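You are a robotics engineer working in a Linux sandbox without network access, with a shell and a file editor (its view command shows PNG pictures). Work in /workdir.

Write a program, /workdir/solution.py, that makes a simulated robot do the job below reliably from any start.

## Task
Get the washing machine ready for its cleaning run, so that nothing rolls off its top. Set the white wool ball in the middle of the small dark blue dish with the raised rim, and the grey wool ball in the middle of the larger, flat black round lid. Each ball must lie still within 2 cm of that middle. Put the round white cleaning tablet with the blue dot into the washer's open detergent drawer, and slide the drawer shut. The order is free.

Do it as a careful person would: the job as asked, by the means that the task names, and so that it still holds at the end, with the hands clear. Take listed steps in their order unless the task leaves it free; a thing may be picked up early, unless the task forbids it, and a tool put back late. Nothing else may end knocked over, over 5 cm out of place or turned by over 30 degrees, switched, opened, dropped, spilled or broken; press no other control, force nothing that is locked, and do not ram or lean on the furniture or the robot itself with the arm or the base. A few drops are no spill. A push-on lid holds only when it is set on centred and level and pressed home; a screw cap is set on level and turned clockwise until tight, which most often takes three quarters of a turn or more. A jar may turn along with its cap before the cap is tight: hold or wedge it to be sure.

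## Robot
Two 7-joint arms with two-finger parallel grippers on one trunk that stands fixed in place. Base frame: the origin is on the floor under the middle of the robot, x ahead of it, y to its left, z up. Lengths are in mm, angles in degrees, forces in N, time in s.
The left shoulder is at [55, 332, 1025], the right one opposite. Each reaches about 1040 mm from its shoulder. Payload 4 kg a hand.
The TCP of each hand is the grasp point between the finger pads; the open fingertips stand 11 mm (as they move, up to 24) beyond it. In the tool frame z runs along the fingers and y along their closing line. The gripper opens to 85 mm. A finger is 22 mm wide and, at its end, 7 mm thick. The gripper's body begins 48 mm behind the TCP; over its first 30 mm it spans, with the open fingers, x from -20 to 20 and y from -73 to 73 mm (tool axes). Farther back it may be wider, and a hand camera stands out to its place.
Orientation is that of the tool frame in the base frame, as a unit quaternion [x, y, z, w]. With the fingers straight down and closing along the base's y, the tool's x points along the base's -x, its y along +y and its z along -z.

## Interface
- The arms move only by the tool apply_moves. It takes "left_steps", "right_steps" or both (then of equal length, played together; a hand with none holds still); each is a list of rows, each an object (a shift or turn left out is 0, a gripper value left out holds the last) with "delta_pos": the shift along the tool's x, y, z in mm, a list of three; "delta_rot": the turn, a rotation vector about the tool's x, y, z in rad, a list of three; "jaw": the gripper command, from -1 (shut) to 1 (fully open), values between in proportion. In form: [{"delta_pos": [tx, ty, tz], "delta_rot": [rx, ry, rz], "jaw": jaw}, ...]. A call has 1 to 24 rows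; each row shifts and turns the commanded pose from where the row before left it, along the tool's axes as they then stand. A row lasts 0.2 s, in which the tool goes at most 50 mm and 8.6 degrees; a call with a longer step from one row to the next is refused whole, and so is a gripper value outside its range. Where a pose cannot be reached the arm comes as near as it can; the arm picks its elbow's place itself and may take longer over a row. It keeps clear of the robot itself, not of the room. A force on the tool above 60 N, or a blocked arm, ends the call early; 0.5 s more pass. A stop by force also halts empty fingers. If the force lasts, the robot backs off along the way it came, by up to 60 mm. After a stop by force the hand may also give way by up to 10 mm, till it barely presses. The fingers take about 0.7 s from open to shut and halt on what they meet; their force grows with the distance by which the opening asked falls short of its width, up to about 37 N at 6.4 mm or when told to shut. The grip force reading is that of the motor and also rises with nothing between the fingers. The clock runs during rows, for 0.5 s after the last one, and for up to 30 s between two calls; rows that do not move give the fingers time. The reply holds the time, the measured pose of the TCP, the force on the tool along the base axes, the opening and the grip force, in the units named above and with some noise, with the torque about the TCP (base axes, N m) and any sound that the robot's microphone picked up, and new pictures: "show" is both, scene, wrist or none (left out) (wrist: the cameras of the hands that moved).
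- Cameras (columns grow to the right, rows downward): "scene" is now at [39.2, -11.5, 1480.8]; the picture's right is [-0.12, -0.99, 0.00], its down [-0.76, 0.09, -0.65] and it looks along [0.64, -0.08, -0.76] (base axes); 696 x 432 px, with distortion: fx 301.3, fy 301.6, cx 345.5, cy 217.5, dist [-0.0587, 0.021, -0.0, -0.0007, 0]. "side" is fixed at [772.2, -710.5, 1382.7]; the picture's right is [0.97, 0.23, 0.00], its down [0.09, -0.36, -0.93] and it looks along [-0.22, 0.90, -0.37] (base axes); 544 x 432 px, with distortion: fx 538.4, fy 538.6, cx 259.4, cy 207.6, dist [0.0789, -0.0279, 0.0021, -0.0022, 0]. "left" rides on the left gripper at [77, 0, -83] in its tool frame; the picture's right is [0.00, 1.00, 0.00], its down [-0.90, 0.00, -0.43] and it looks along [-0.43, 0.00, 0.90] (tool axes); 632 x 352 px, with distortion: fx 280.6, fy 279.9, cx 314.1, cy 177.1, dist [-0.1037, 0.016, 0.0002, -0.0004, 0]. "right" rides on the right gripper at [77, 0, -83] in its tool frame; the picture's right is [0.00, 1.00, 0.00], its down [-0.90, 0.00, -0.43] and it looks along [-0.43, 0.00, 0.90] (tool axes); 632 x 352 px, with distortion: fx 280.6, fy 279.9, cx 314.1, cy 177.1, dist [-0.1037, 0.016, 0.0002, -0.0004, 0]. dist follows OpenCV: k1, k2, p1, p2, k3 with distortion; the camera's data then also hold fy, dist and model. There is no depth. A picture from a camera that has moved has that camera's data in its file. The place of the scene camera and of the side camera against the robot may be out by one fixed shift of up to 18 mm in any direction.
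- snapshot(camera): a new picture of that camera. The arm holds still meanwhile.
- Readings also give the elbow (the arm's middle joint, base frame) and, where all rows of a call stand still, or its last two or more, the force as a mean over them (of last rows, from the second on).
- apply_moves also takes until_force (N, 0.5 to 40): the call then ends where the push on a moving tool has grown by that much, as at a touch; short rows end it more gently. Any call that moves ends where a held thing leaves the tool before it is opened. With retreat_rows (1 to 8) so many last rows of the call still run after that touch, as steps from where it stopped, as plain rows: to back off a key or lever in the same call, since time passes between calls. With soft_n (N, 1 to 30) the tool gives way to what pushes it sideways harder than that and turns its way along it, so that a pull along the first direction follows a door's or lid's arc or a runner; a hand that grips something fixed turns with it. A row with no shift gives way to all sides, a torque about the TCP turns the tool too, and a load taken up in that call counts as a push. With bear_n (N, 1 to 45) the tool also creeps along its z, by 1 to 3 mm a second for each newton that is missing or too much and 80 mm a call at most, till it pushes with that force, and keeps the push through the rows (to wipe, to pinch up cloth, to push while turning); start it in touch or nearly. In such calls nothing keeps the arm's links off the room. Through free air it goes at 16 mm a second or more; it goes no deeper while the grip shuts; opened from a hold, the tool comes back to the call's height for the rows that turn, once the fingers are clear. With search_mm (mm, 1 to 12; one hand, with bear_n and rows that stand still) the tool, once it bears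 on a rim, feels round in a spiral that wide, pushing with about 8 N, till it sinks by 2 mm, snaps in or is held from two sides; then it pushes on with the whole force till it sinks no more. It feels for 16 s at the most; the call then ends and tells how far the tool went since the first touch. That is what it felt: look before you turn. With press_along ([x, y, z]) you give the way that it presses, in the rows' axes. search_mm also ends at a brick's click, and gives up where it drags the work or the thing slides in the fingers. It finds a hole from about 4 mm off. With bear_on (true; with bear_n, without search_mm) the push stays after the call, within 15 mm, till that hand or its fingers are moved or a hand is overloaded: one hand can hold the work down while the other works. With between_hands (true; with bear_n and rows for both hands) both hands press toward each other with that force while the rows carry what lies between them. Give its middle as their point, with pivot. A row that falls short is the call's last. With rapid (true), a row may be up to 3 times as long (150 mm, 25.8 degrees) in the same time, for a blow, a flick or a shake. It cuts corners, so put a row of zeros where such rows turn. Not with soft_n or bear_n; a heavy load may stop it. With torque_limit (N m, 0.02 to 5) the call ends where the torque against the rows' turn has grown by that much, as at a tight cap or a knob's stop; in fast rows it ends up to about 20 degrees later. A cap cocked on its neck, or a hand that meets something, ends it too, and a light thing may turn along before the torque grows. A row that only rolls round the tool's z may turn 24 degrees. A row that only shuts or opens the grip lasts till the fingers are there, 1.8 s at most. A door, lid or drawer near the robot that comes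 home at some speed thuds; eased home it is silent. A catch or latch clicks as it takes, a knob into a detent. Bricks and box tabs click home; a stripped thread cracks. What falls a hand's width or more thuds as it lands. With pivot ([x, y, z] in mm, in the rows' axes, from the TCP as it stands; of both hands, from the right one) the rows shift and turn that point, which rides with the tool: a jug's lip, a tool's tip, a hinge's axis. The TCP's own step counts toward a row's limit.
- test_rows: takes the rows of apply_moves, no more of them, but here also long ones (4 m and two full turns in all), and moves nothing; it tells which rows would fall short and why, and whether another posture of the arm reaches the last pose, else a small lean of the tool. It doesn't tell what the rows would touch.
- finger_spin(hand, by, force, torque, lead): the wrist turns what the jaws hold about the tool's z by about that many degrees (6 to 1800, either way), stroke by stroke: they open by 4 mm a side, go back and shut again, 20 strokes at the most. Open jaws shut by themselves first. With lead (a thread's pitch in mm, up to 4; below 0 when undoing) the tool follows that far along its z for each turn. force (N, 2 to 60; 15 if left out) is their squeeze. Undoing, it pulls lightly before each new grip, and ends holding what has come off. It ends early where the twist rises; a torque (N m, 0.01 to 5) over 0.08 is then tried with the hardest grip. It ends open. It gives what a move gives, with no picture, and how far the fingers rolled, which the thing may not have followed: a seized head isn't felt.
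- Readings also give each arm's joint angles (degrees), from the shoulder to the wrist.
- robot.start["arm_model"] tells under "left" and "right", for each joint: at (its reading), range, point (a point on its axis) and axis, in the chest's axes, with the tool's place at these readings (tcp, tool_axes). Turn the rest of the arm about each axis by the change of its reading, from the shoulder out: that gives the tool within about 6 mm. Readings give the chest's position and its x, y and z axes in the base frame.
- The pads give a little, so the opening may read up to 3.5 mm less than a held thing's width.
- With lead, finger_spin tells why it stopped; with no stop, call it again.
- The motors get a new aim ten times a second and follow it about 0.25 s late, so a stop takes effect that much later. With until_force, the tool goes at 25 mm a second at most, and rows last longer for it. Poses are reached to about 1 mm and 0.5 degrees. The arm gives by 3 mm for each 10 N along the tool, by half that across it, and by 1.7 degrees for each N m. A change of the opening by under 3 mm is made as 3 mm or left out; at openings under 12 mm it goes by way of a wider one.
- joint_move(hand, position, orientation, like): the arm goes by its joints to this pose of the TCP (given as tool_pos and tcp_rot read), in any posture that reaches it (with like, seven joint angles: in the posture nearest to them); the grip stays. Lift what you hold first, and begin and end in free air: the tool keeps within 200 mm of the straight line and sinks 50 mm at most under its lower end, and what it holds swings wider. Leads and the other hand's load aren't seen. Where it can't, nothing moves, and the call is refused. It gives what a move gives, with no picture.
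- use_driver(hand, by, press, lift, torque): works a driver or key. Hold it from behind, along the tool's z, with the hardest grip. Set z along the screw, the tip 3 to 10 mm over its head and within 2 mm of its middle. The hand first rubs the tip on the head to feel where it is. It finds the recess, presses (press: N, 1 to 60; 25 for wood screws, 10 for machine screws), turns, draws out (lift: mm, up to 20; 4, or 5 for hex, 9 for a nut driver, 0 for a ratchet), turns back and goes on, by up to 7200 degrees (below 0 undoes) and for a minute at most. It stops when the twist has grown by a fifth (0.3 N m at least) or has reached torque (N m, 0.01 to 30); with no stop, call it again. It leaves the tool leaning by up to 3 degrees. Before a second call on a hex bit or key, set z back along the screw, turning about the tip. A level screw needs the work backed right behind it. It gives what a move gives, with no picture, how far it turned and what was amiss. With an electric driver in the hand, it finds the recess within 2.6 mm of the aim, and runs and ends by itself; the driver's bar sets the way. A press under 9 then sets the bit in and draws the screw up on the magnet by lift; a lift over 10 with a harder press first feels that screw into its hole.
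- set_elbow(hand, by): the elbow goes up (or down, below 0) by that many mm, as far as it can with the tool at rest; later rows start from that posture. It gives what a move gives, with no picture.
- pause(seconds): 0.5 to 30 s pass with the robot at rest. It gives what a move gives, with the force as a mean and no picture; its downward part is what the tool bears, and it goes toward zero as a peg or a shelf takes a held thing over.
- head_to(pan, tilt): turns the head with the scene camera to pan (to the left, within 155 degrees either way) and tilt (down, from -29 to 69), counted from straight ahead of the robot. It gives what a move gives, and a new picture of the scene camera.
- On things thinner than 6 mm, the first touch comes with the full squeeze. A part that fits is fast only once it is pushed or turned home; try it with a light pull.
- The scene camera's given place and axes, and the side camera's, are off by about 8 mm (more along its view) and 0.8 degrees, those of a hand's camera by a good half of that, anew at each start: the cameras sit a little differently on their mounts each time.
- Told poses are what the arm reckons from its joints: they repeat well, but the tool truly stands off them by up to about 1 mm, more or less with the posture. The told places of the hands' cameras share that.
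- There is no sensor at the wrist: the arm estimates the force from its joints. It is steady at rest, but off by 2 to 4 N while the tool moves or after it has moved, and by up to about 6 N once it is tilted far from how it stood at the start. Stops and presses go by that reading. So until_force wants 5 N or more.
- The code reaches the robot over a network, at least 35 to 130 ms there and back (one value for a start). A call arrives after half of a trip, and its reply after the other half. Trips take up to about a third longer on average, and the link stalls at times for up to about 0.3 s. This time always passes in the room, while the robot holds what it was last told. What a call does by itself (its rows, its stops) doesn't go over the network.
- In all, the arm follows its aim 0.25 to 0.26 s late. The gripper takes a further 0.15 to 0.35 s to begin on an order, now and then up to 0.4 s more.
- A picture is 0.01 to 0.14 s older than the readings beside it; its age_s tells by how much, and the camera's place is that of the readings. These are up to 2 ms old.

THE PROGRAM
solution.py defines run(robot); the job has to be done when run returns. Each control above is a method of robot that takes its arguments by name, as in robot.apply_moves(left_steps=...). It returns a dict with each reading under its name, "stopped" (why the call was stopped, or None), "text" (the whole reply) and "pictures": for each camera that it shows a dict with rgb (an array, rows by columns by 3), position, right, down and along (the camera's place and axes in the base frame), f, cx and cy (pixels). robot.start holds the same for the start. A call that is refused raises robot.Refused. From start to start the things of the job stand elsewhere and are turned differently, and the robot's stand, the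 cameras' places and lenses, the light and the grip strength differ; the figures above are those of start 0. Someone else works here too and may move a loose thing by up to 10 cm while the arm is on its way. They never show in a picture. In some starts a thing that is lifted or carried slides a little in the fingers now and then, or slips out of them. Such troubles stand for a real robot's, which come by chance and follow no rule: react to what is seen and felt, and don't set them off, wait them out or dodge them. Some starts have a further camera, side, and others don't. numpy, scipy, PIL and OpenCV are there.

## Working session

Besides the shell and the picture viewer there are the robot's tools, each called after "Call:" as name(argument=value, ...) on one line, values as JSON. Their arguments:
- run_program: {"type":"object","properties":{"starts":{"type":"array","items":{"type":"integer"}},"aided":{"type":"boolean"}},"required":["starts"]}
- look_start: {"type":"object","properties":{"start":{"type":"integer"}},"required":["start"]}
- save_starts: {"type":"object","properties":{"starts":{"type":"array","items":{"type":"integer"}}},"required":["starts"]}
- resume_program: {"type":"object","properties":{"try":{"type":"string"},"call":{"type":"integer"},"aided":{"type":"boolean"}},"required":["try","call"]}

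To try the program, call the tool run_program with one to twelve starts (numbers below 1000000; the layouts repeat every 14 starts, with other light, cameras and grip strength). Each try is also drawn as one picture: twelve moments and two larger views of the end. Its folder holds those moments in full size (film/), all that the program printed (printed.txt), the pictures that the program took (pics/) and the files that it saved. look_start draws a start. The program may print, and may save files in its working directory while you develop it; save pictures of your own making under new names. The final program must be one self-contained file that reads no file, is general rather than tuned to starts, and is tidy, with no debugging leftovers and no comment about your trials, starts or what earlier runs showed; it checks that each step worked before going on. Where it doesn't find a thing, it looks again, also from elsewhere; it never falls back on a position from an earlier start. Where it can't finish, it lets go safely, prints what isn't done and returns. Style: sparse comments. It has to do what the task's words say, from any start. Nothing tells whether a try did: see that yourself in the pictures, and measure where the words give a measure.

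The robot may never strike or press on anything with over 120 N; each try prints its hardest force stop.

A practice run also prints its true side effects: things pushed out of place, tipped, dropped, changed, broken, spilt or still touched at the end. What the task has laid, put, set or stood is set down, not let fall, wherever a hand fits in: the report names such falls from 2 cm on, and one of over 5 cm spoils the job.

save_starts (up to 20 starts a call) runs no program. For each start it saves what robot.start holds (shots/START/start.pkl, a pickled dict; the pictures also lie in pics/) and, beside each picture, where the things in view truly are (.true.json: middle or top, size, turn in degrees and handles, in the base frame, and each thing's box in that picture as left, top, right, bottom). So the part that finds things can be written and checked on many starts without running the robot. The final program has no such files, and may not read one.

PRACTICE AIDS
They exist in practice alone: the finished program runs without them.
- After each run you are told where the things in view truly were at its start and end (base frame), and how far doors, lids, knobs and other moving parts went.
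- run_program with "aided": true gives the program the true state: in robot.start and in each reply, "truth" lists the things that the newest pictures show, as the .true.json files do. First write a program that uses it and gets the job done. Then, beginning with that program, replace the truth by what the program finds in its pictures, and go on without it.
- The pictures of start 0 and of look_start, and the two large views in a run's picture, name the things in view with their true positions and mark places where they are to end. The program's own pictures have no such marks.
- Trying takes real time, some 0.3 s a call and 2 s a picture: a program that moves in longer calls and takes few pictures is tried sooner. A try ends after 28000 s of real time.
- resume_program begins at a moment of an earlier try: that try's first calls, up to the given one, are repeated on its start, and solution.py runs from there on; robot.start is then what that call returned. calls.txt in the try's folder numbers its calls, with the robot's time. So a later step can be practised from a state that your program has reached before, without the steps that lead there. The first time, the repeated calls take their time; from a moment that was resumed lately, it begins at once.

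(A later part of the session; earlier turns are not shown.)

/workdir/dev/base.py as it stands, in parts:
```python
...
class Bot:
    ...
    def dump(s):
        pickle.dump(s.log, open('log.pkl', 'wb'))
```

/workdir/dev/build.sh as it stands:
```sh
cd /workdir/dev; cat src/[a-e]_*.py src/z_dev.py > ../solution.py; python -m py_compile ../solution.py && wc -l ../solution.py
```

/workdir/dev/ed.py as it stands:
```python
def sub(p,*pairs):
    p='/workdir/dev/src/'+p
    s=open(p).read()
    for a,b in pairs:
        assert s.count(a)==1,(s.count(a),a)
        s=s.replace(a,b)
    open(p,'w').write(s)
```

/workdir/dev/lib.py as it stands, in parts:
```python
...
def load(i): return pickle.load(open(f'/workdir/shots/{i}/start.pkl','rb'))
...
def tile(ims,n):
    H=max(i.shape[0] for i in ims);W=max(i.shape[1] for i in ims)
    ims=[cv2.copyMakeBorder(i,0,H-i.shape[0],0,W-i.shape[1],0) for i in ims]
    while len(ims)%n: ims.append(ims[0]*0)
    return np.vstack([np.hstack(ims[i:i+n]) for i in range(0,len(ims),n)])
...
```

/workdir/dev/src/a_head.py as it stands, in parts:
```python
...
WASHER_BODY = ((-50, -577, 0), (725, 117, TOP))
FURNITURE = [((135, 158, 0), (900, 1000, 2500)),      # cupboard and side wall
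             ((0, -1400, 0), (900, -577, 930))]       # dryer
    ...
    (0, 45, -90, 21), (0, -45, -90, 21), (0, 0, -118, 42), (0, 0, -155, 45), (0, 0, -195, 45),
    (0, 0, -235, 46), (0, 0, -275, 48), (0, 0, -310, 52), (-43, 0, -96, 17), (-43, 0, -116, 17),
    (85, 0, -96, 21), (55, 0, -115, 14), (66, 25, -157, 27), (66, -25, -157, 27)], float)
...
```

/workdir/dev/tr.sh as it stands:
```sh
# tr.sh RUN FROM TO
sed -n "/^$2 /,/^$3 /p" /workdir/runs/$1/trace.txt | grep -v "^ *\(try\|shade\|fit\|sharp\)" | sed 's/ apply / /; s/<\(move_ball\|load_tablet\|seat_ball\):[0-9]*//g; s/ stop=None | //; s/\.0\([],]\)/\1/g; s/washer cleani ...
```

```bash
cd /workdir; sh dev/tr.sh 012_start0 110 145 260; grep -n "TRUE soap" runs/012_start0/trace.txt
```

```text
110 snaps look_at_drawer:854<search:903
111 _playing:1212<look_over_top:848<search:906 t=203.2 l p=[545.2, 187.3, 1199.4] F=[0.9, -0.2, 1.1] w=85.0 g=0.1
112 snaps look_over_top:848<search:906
113 _playing:1212<look_over_top:848<search:906 t=205.4 l p=[725.3, 190.2, 1200.4] F=[0.8, 0.5, 1.1] w=85.0 g=0.1
114 snaps look_over_top:848<search:906
115 _playing:1212<look_over_top:848<search:906 t=207.2 l p=[726.8, 89.5, 1260.5] F=[1.5, 0.5, 0.4] w=85.0 g=0.0
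116 snaps look_over_top:848<search:906
117 _playing:1212<park:835<look_over_top:848 t=211.4 l p=[318.3, 499.1, 1230] F=[1.6, -0.5, 0.4] w=85.0 g=0.0
118 _playing:1212<look_over_top:848<search:906 t=215.2 r p=[485.1, -52.5, 1240.9] F=[2.1, 0.6, 0.2] w=85.3 g=0.1
119 snaps look_over_top:848<search:906
120 _playing:1212<look_over_top:848<search:906 t=217.9 r p=[526.7, -250.3, 1290.1] F=[4.7, -1.3, -1.5] w=85.3 g=0.1
121 snaps look_over_top:848<search:906
122 _playing:1212<park:835<take_ball:1033 t=224.8 r p=[329.7, -499.8, 1230.4] F=[1.6, -0.6, -1] w=85.3 g=0.0
123 _playing:1212<take_ball:1033 t=228.8 l p=[786.7, 256, 1084.2] F=[1.8, -0.2, 0.9] w=85.0 g=0.1
124 snaps take_ball:1034
125 _playing:1212<take_ball:1037 t=230.5 l p=[802, 251.2, 1041.6] F=[0.5, 0.8, 0.9] w=85.0 g=0.1
126 snaps take_ball:1038
127 _playing:1212<take_ball:1043 t=232.4 l p=[815.1, 244.2, 999.9] F=[0.6, 0.3, 0.2] w=85.0 g=0.0
128 _playing:1212<set_opening:629<grip:635 t=233.9 l p=[815.1, 244.4, 999.6] F=[0.6, 0.5, -0.1] w=42.8 g=34.8
    TRUE dryer ball [818, 243, 998]
129 _playing:1212<settle:632<grip:636 t=235.7 l p=[815.1, 244.3, 999.4] F=[0.6, 0.4, -0.1] w=39.2 g=25.6
130 _playing:1212<take_ball:1046 t=237.1 l p=[815.2, 245.2, 1027.6] F=[0.8, 0.2, 0.1] w=39.2 g=25.1
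    TRUE dryer ball [818, 244, 1026]
131 _playing:1212<set_ball:1056 t=240.3 l p=[649.3, 260, 1032.9] F=[0.8, -0.2, -0.1] w=39.2 g=24.4 stop=stopped in row 13 (left hand): the arm was blocked; the commanded pose is now the measured one | the left forearm leant on something, up to 23 N stops so fa
    TRUE dryer ball [652, 258, 1031]
132 _playing:1212<settle:632<withdraw:1125 t=241.3 l p=[649.1, 260.2, 1032.8] F=[0.9, 0.1, -0.2] w=39.2 g=24.9the left forearm leant on something, up to 5 N stops so far: 1
133 _playing:1212<withdraw:1130 t=242.2 l p=[647.3, 259.5, 1035.6] F=[0.5, -0.9, -0.6] w=39.2 g=25.4the left forearm leant on something, up to 16 N stops so far: 1
    TRUE dryer ball [650, 258, 1034]
134 _playing:1212<put_down:1117<withdraw:1132 t=243.4 l p=[668.5, 260.7, 1026.6] F=[0.5, -0.6, 0.1] w=39.2 g=25.0the left forearm leant on something, up to 10 N stops so far: 1
    TRUE dryer ball [671, 259, 1025]
135 _playing:1212<feel:620<leave:1073 t=247.5 l p=[667.9, 260.5, 994.8] F=[1, -0.2, 4.3] w=39.2 g=25.5the left forearm leant on something, up to 5 N stops so far: 1
    TRUE dryer ball [670, 259, 993]
136 _playing:1212<set_opening:629<release:649 t=249.1 l p=[668.1, 260.6, 992.5] F=[0.7, 1.1, 0.5] w=57.2 g=1.7stops so far: 1
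    TRUE dryer ball [670, 259, 999]
137 _playing:1212<set_opening:629<leave:1078 t=250.4 l p=[668.1, 260.5, 992.4] F=[1.1, 1.1, 0.8] w=74.9 g=0.0stops so far: 1
    TRUE dryer ball [671, 259, 1003]
138 _playing:1212<leave:1079<put_down:1118 t=251.7 l p=[668.1, 260.3, 1004.6] F=[0.6, 1.1, 0.5] w=74.9 g=0.0stops so far: 1
139 _playing:1212<set_opening:629<leave:1080 t=252.9 l p=[668.1, 260.2, 1004.8] F=[0.7, 0.9, 0.5] w=85.0 g=0.1stops so far: 1
140 _playing:1212<leave:1081<put_down:1118 t=254.0 l p=[664.6, 261.1, 1016.2] F=[1.8, 0.5, 0.1] w=85.0 g=0.1 stop=stopped in row 3 (left hand): the arm was blocked; the commanded pose is now the measured one | the left forearm leant on something, up to 16 N st
141 _playing:1212<take_ball:1033 t=257.0 l p=[653.2, 252.2, 1086] F=[1.4, -0.5, 0.4] w=85.0 g=0.0stops so far: 2
142 snaps take_ball:1034
143 _playing:1212<take_ball:1037 t=258.8 l p=[663.7, 255.6, 1041.1] F=[1.5, -0.7, 0.8] w=85.0 g=0.0stops so far: 2
144 snaps take_ball:1038
145 _playing:1212<take_ball:1043 t=260.7 l p=[669.2, 258.9, 997.2] F=[2.2, 0.3, 0.5] w=85.0 g=0.0stops so far: 2
3:    TRUE soap coaster [548.0, -26.0, 979.0]
400:    TRUE soap coaster [568.0, 15.0, 979.0]
521:    TRUE soap coaster [566.0, 19.0, 979.0]
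```

```bash
cd /workdir; sed -n 128,142p runs/012_start0/calls.txt | cut -c1-600; ls runs/012_start0/film; grep -n "^131 \|^140 \|^133 " runs/012_start0/trace.txt; cat dev/show.py
```

```text
128 233.9 s apply_moves
129 235.7 s apply_moves
130 237.1 s apply_moves
131 240.3 s apply_moves
132 241.3 s apply_moves
133 242.2 s apply_moves
134 243.4 s apply_moves
135 247.5 s apply_moves
136 249.1 s apply_moves
137 250.4 s apply_moves
138 251.7 s apply_moves
139 252.9 s apply_moves
140 254.0 s apply_moves
141 257.0 s apply_moves
142 257.2 s snapshot
00_0s.png
01_22s.png
02_52s.png
03_71s.png
04_93s.png
05_124s.png
06_161s.png
07_198s.png
08_237s.png
09_279s.png
10_339s.png
11_386s.png
320:131 apply _playing:1212<set_ball:1056<move_ball:1106 t=240.3 l p=[649.3, 260.0, 1032.9] F=[0.8, -0.2, -0.1] w=39.2 g=24.4 stop=stopped in row 13 (left hand): the arm was blocked; the commanded pose is now the measured one | the left forearm leant on something, up to 23 N stops so far: 1
323:133 apply _playing:1212<withdraw:1130 t=242.2 l p=[647.3, 259.5, 1035.6] F=[0.5, -0.9, -0.6] w=39.2 g=25.4 stop=None | the left forearm leant on something, up to 16 N stops so far: 1
335:140 apply _playing:1212<leave:1081<put_down:1118 t=254.0 l p=[664.6, 261.1, 1016.2] F=[1.8, 0.5, 0.1] w=85.0 g=0.1 stop=stopped in row 3 (left hand): the arm was blocked; the commanded pose is now the measured one | the left forearm leant on something, up to 16 N stops so far: 2
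import sys,pickle,cv2,lib
d=sys.argv[1];L=pickle.load(open(f'/workdir/runs/{d}/log.pkl','rb'))
want=[int(x) for x in sys.argv[2:]]
ims=[]
for e in L:
    if not want or e['n'] in want:
        im=lib.bgr(e['pic']);cv2.putText(im,f"{e['n']} {e['cam']}",(5,20),0,.6,(0,255,0),2);ims.append(im)
cv2.imwrite('/workdir/dev/m0.png',lib.tile(ims,3 if len(ims)>4 else 2))
```

View /workdir/runs/012_start0/film.png

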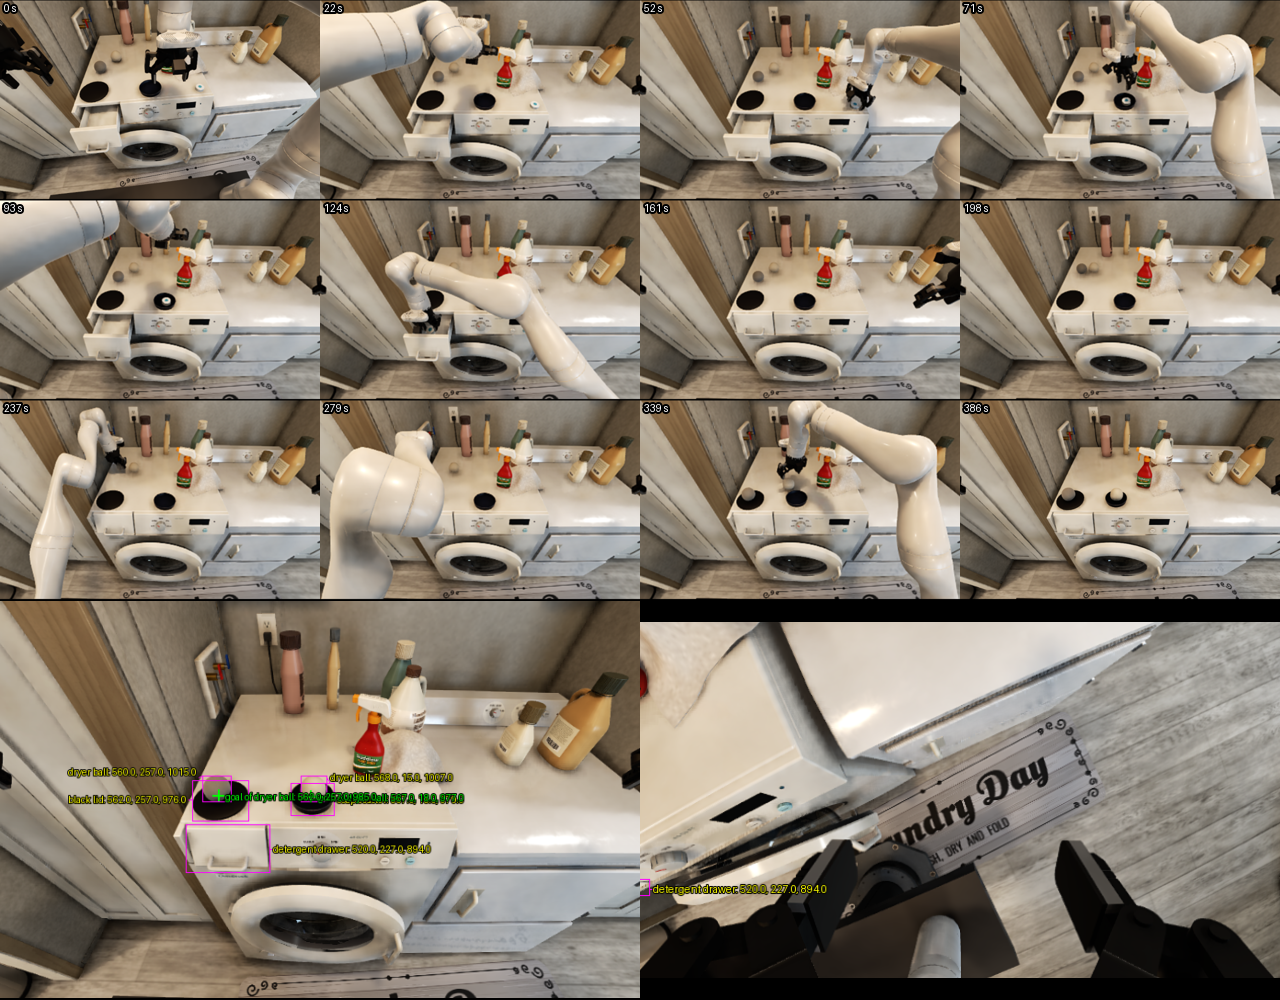

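```bash
cd /workdir; python - <<'P'
import pickle,numpy as np
from scipy.spatial.transform import Rotation as R
L=pickle.load(open('runs/012_start0/log.pkl','rb'))
for e in L:
    r=e['reading']
    if e['n'] in (89,91,97,124,126,142,144,150,152):
        A=R.from_quat(r['left_tcp_rot']).as_matrix(); p=np.array(r['left_tool_pos'])
        print(e['n'],p,'z',A[:,2].round(2),'x',A[:,0].round(2),'wrist',(p-309.5*A[:,2]).round(),'elbow',r['left_elbow'])
s=pickle.load(open('shots/0/start.pkl','rb'))
m=s['arm_model']['left']
for k in m: print(k,m[k])
P
```

```text
89 [ 704.8  247.  1087. ] z [ 0.26 -0.03 -0.96] x [ 0.96 -0.12  0.26] wrist [ 624.  256. 1386.] elbow [317.7, 206.0, 1333.9]
91 [ 718.   249.2 1041.9] z [ 0.26 -0.03 -0.96] x [ 0.96 -0.12  0.26] wrist [ 637.  259. 1340.] elbow [329.1, 198.0, 1321.1]
97 [ 590.1  258.2 1032.9] z [ 0.31 -0.04 -0.95] x [ 0.94 -0.13  0.31] wrist [ 494.  272. 1327.] elbow [197.1, 197.9, 1400.0]
124 [ 786.7  256.  1084.2] z [ 0.31 -0.15 -0.94] x [ 0.84 -0.42  0.35] wrist [ 691.  304. 1375.] elbow [394.1, 273.0, 1274.9]
126 [ 802.   251.2 1041.6] z [ 0.31 -0.15 -0.94] x [ 0.84 -0.42  0.35] wrist [ 706.  299. 1332.] elbow [401.1, 262.1, 1262.2]
142 [ 653.2  252.2 1086. ] z [ 0.15  0.09 -0.98] x [0.86 0.47 0.18] wrist [ 606.  226. 1391.] elbow [306.0, 161.0, 1322.1]
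144 [ 663.7  255.6 1041.1] z [ 0.15  0.09 -0.98] x [0.87 0.47 0.17] wrist [ 617.  229. 1346.] elbow [313.0, 154.9, 1312.1]
150 [ 532.6  240.4 1036. ] z [ 0.29  0.18 -0.94] x [0.8  0.49 0.34] wrist [ 444.  184. 1327.] elbow [143.0, 107.1, 1372.2]
152 [ 557.1  255.8 1035.3] z [ 0.29  0.18 -0.94] x [0.8  0.49 0.34] wrist [ 469.  199. 1326.] elbow [170.1, 110.1, 1367.0]
at [-70.67, 12.94, -97.29, 72.31, 13.73, 108.93, 157.57]
range [[-175.0, 175.0], [-126.0, 126.0], [-175.0, 175.0], [2.0, 145.0], [-175.0, 175.0], [-117.0, 117.0], [-175.0, 175.0]]
point [[60.0, 330.0, -128.4], [54.9, 331.8, 0.0], [64.5, 378.3, 205.0], [77.3, 417.3, 411.5], [256.9, 336.7, 480.3], [349.6, 298.4, 514.5], [349.5, 298.7, 347.1]]
axis [[0.0, 0.0, -1.0], [-0.9436, 0.331, 0.0], [0.0741, 0.2113, 0.9746], [0.4398, 0.8702, -0.2221], [0.8752, -0.3598, 0.3232], [0.3795, 0.9252, 0.0025], [-0.0002, 0.0028, -1.0]]
slides [False, False, False, False, False, False, False]
tcp [349.4, 299.1, 205.0]
tool_axes [[-1.0, -0.0022, 0.0002], [-0.0022, 1.0, 0.0028], [-0.0002, 0.0028, -1.0]]
```

View /workdir/runs/012_start0/film/08_237s.png

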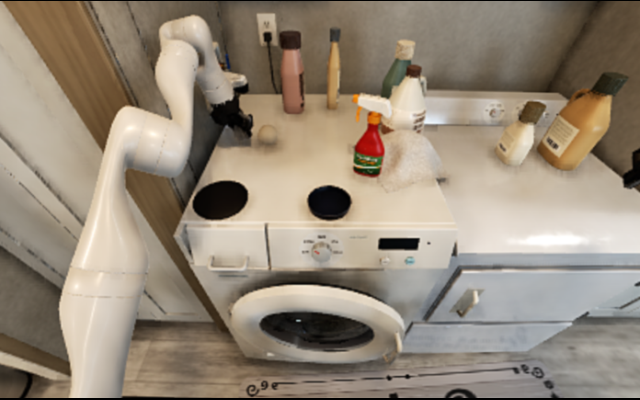

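```bash
cd /workdir; cat > solution.py <<'P'
import pickle, numpy as np
def run(robot):
    s=robot.start
    for k in ('left_tool_pos','left_tcp_rot','left_elbow','left_joint angles'): print(k,s[k])
    print(s['text'][-400:])
    out=[s]
    out.append(robot.head_to(pan=25,tilt=25))
    out.append(robot.head_to(pan=40,tilt=10))
    pickle.dump(out,open('dump.pkl','wb'))
P
```

```text
(no output)
```

Call:
resume_program(try="012_start0", call=131, aided=true)

```text
start 0: the program ran to its end; ended at 243 s after 2 calls; force stops 0; side effects: dryer ball is still touched; picture: runs/013_start0/film.png
truly, at the start (base frame, mm): dryer ball middle [829.0, 166.0, 1003.0], turned 116.0 degrees; soap coaster middle [548.0, -26.0, 979.0], turned 173.0 degrees; dryer ball middle [729.0, 246.0, 1003.0], turned -171.0 degrees; black lid middle [562.0, 257.0, 976.0], turned 132.0 degrees; washer cleaning tablet middle [523.0, -276.0, 979.0], turned -6.0 degrees; detergent drawer top [470.0, 227.0, 868.0], turned 0.0 degrees; detergent drawer middle [395.0, 227.0, 894.0], slid to 125.0 (shut 0.0, open 170.0); wash program dial middle [441.0, -7.0, 911.0], turned to 50.0 degrees (shut 0.0, open 200.0); washer power button middle [439.0, -167.0, 881.0], slid to -0.0 (shut 0.0, open 4.0); stain spray trigger middle [701.0, -100.0, 1150.0], turned to -0.0 degrees (shut 0.0, open 20.0); stain spray middle [690.0, -130.0, 1083.0], turned -110.0 degrees; washer start button middle [439.0, -232.0, 881.0], slid to -0.0 (shut 0.0, open 4.0)
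truly, at the end (base frame, mm): dryer ball middle [829.0, 166.0, 1003.0], turned 116.0 degrees; soap coaster middle [548.0, -26.0, 979.0], turned 173.0 degrees; dryer ball middle [651.0, 259.0, 1031.0], turned 176.0 degrees; black lid middle [562.0, 257.0, 976.0], turned 132.0 degrees; washer cleaning tablet middle [525.0, 226.0, 876.0], turned 164.0 degrees; detergent drawer middle [520.0, 227.0, 894.0], slid to 0.0 (shut 0.0, open 170.0); wash program dial middle [441.0, -7.0, 911.0], turned to 50.0 degrees (shut 0.0, open 200.0); washer hot valve middle [990.0, 333.0, 1141.0], turned to 90.0 degrees (shut 0.0, open 90.0); stain spray trigger middle [701.0, -100.0, 1150.0], turned to -0.0 degrees (shut 0.0, open 20.0); stain spray middle [690.0, -130.0, 1083.0], turned -110.0 degrees; lower linen cupboard right door middle [590.0, 652.0, 857.0], turned to 0.0 degrees (shut 0.0, open 88.0)
truly, parts that move: detergent drawer slides from 0 (shut) to 170 (open) mm: 125 at the start, -0 to 125 on the way, 0 at the end; wash program dial turns from 0 (shut) to 200 (open) degrees: 50 at the start, 50 to 50 on the way, 50 at the end; washer power button slides from 0 (shut) to 4 (open) mm: -0 at the start, -0 to -0 on the way, -0 at the end; stain spray trigger turns from 0 (shut) to 20 (open) degrees: -0 at the start, -0 to -0 on the way, -0 at the end; washer start button slides from 0 (shut) to 4 (open) mm: -0 at the start, -0 to -0 on the way, -0 at the end; washer door turns from 0 (shut) to 125 (open) degrees: 4.5 at the start, 4.5 to 4.5 on the way, 4.5 at the end; washer hot valve turns from 0 (shut) to 90 (open) degrees: 90 at the start, 90 to 90 on the way, 90 at the end; washer cold valve turns from 0 (shut) to 90 (open) degrees: 90 at the start, 90 to 90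 on the way, 90 at the end
left_tool_pos [649.2, 259.8, 1032.9]
left_tcp_rot [0.925, -0.338, 0.165, 0.063]
left_elbow [274.9, 228.1, 1372.1]
left_joint angles [-158.6, -33.7, -136.6, 73.5, -41.4, 72.2, 64.9]
ght_elbow: [-32.9, -312.0, 1434.8]
left joints allow a turn about the tool's z of: [120.0, -250.0]
the left forearm leant on something, up to 23 N
chest position: [-0.1, -0.2, 1024.8]
chest axes: [[1.0, 0.0, 0.0001], [0.0, 1.0, 0.0002], [-0.0001, -0.0002, 1.0]]
head pan, tilt: [0.1, 44.9]
stops so far: 1
stopped in row 13 (left hand): the arm was blocked; the commanded pose is now the measured one
```

```bash
cd /workdir; python - <<'P'
import pickle,numpy as np,sys,cv2
sys.path.insert(0,'dev'); import lib
from scipy.spatial.transform import Rotation as R
D=pickle.load(open('runs/013_start0/dump.pkl','rb'))
r=D[0];A=R.from_quat(r['left_tcp_rot']).as_matrix(); p=np.array(r['left_tool_pos'])
print(A.round(2),p-309.5*A[:,2])
m=r['arm_model']['left'] if 'arm_model' in r else None
if m: print(np.array(m['point'])+r['chest position']); print(m['axis'])
cv2.imwrite('dev/m0.png',lib.tile([lib.bgr(d['pictures']['scene']) for d in D[1:]],2))
P
```

```text
[[ 0.72 -0.65  0.26]
 [-0.6  -0.76 -0.23]
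 [ 0.35  0.01 -0.94]] [ 567.99243464  330.31889342 1323.11141776]
[[  59.9  329.8  896.4]
 [  54.8  331.6 1024.8]
 [  64.4  378.1 1229.8]
 [  77.2  417.1 1436.3]
 [ 256.8  336.5 1505.1]
 [ 349.5  298.2 1539.3]
 [ 349.4  298.5 1371.9]]
[[0.0, 0.0, -1.0], [-0.9436, 0.331, 0.0], [0.0741, 0.2113, 0.9746], [0.4398, 0.8702, -0.2221], [0.8752, -0.3598, 0.3232], [0.3795, 0.9252, 0.0025], [-0.0002, 0.0028, -1.0]]
```

View /workdir/dev/m0.png

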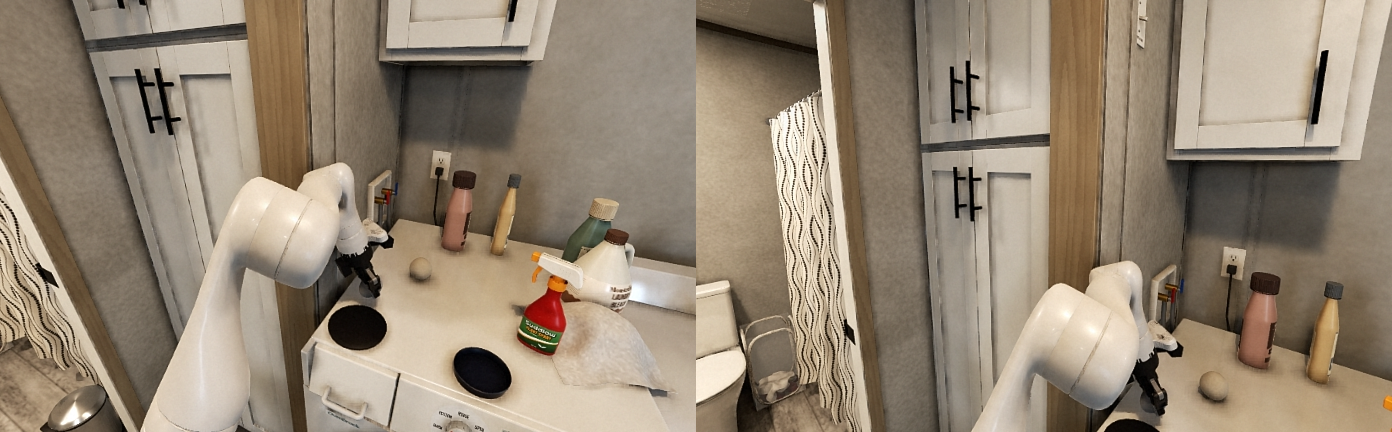

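```bash
cd /workdir; cat > solution.py <<'P'
import pickle, numpy as np
from scipy.spatial.transform import Rotation as R
def run(robot):
    s=robot.start
    out=[s]
    out.append(robot.snapshot(camera='side'))
    r=s
    def go(d,n=1):
        nonlocal r
        A=R.from_quat(r['left_tcp_rot']).as_matrix()
        r=robot.apply_moves(left_steps=[{'delta_pos':(np.array(d)@A/n).tolist()}]*n)
        A=R.from_quat(r['left_tcp_rot']).as_matrix()
        print(d,'wrist',(np.array(r['left_tool_pos'])-309.5*A[:,2]).round(),'elbow',r['left_elbow'],[l for l in r['text'].split('\n') if 'lean' in l or 'stopped' in l])
        return r['stopped'] or 'leant' in r['text']
    go((0,-40,0),4)
    out.append(robot.snapshot(camera='side'))
    for dx,dz in ((0,0),(-30,0),(-30,0),(90,0),(40,0),(-70,50),(0,60)):
        go((dx,0,dz),4); y=0
        while y<110:
            y+=5
            if go((0,5,0)): break
        go((0,-y,0),6)
    go((-100,-150,0),8)
    out.append(robot.snapshot(camera='side'))
    pickle.dump(out,open('dump.pkl','wb'))
P
```

```text
(no output)
```

Call:
resume_program(try="012_start0", call=131)

```text
start 0: the program ran to its end; ended at 337 s after 101 calls; force stops 0; side effects: dryer ball is still touched; picture: runs/014_start0/film.png
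truly, at the start (base frame, mm): dryer ball middle [829.0, 166.0, 1003.0], turned 116.0 degrees; soap coaster middle [548.0, -26.0, 979.0], turned 173.0 degrees; dryer ball middle [729.0, 246.0, 1003.0], turned -171.0 degrees; black lid middle [562.0, 257.0, 976.0], turned 132.0 degrees; washer cleaning tablet middle [523.0, -276.0, 979.0], turned -6.0 degrees; detergent drawer top [470.0, 227.0, 868.0], turned 0.0 degrees; detergent drawer middle [395.0, 227.0, 894.0], slid to 125.0 (shut 0.0, open 170.0); wash program dial middle [441.0, -7.0, 911.0], turned to 50.0 degrees (shut 0.0, open 200.0); washer power button middle [439.0, -167.0, 881.0], slid to -0.0 (shut 0.0, open 4.0); stain spray trigger middle [701.0, -100.0, 1150.0], turned to -0.0 degrees (shut 0.0, open 20.0); stain spray middle [690.0, -130.0, 1083.0], turned -110.0 degrees; washer start button middle [439.0, -232.0, 881.0], slid to -0.0 (shut 0.0, open 4.0)
truly, at the end (base frame, mm): dryer ball middle [829.0, 166.0, 1003.0], turned 116.0 degrees; soap coaster middle [548.0, -26.0, 979.0], turned 173.0 degrees; dryer ball middle [558.0, 67.0, 1143.0], turned 176.0 degrees; black lid middle [562.0, 257.0, 976.0], turned 132.0 degrees; detergent drawer middle [520.0, 227.0, 894.0], slid to 0.0 (shut 0.0, open 170.0); stain spray trigger middle [701.0, -100.0, 1150.0], turned to -0.0 degrees (shut 0.0, open 20.0); stain spray middle [690.0, -130.0, 1083.0], turned -110.0 degrees; wash program dial middle [441.0, -7.0, 911.0], turned to 50.0 degrees (shut 0.0, open 200.0); washer power button middle [439.0, -167.0, 881.0], slid to -0.0 (shut 0.0, open 4.0); white pressing cloth middle [736.0, -252.0, 995.0], its own corners [[705.0, -411.0, 937.0], [802.0, -261.0, 970.0], [815.0, -106.0, 971.0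], [594.0, -184.0, 971.0]], 51% lying open; washer start button middle [439.0, -232.0, 881.0], slid to -0.0 (shut 0.0, open 4.0)
truly, parts that move: detergent drawer slides from 0 (shut) to 170 (open) mm: 125 at the start, 0 to 125 on the way, 0 at the end; wash program dial turns from 0 (shut) to 200 (open) degrees: 50 at the start, 50 to 50 on the way, 50 at the end; washer power button slides from 0 (shut) to 4 (open) mm: -0 at the start, -0 to -0 on the way, -0 at the end; stain spray trigger turns from 0 (shut) to 20 (open) degrees: -0 at the start, -0 to -0 on the way, -0 at the end; washer start button slides from 0 (shut) to 4 (open) mm: -0 at the start, -0 to -0 on the way, -0 at the end; washer hot valve turns from 0 (shut) to 90 (open) degrees: 90 at the start, 90 to 90 on the way, 90 at the end; lower linen cupboard right door turns from 0 (shut) to 88 (open) degrees: 0 at the start, 0 to 0 on the way, 0 at the end; washer cold valve turns from 0 (shut) to 90 (open) degrees: 90 at the start, 90 to 90 on the way, 90 at the end
8, 1321.9] []
(0, 5, 0) wrist [ 643.  305. 1325.] elbow [339.0, 224.1, 1322.0] []
(0, 5, 0) wrist [ 643.  309. 1325.] elbow [340.2, 225.9, 1321.9] []
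(0, 5, 0) wrist [ 643.  315. 1325.] elbow [341.1, 228.9, 1322.0] []
(0, 5, 0) wrist [ 643.  320. 1325.] elbow [341.9, 231.0, 1321.9] []
(0, 5, 0) wrist [ 644.  325. 1325.] elbow [342.0, 233.0, 1322.0] []
(0, 5, 0) wrist [ 643.  330. 1325.] elbow [343.0, 236.0, 1321.8] []
(0, 5, 0) wrist [ 643.  333. 1325.] elbow [344.1, 238.1, 1322.1] []
(0, 5, 0) wrist [ 644.  334. 1325.] elbow [344.1, 238.1, 1322.1] ['the left forearm leant on something, up to 11 N']
(0, -50, 0) wrist [ 644.  289. 1325.] elbow [338.1, 216.9, 1319.8] ['the left forearm leant on something, up to 11 N']
(-70, 0, 50) wrist [ 573.  289. 1375.] elbow [268.0, 212.9, 1372.2] []
(0, 5, 0) wrist [ 573.  295. 1375.] elbow [269.0, 214.9, 1372.0] []
(0, 5, 0) wrist [ 574.  299. 1375.] elbow [270.1, 217.2, 1372.1] []
(0, 5, 0) wrist [ 574.  304. 1375.] elbow [271.0, 219.0, 1371.8] []
(0, 5, 0) wrist [ 573.  310. 1374.] elbow [272.0, 221.2, 1372.0] []
(0, 5, 0) wrist [ 573.  315. 1374.] elbow [273.0, 222.9, 1372.0] []
(0, 5, 0) wrist [ 573.  320. 1374.] elbow [274.1, 224.1, 1371.9] []
(0, 5, 0) wrist [ 573.  324. 1374.] elbow [274.9, 226.1, 1372.0] []
(0, 5, 0) wrist [ 573.  329. 1374.] elbow [276.0, 227.9, 1372.0] []
(0, 5, 0) wrist [ 574.  329. 1374.] elbow [276.0, 228.9, 1372.1] ['the left forearm leant on something, up to 12 N']
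(0, -45, 0) wrist [ 574.  288. 1375.] elbow [269.1, 211.8, 1371.1] ['the left forearm leant on something, up to 13 N']
(0, 0, 60) wrist [ 574.  288. 1435.] elbow [274.1, 222.0, 1371.0] []
(0, 5, 0) wrist [ 574.  293. 1435.] elbow [274.1, 223.9, 1371.0] []
(0, 5, 0) wrist [ 574.  299. 1435.] elbow [274.0, 229.2, 1373.1] []
(0, 5, 0) wrist [ 574.  303. 1435.] elbow [275.0, 231.2, 1373.1] []
(0, 5, 0) wrist [ 574.  308. 1435.] elbow [275.0, 232.8, 1373.0] []
(0, 5, 0) wrist [ 574.  314. 1435.] elbow [276.1, 234.9, 1373.1] []
(0, 5, 0) wrist [ 574.  318. 1435.] elbow [276.9, 237.0, 1373.2] []
(0, 5, 0) wrist [ 574.  323. 1435.] elbow [277.8, 239.1, 1373.0] []
(0, 5, 0) wrist [ 574.  328. 1435.] elbow [279.1, 239.9, 1373.0] []
(0, 5, 0) wrist [ 574.  329. 1434.] elbow [279.1, 241.1, 1372.9] ['the left forearm leant on something, up to 11 N']
(0, -45, 0) wrist [ 574.  288. 1435.] elbow [274.2, 220.9, 1371.0] ['the left forearm leant on something, up to 12 N']
(-100, -150, 0) wrist [ 474.  138. 1436.] elbow [162.9, 175.0, 1403.0] []
```

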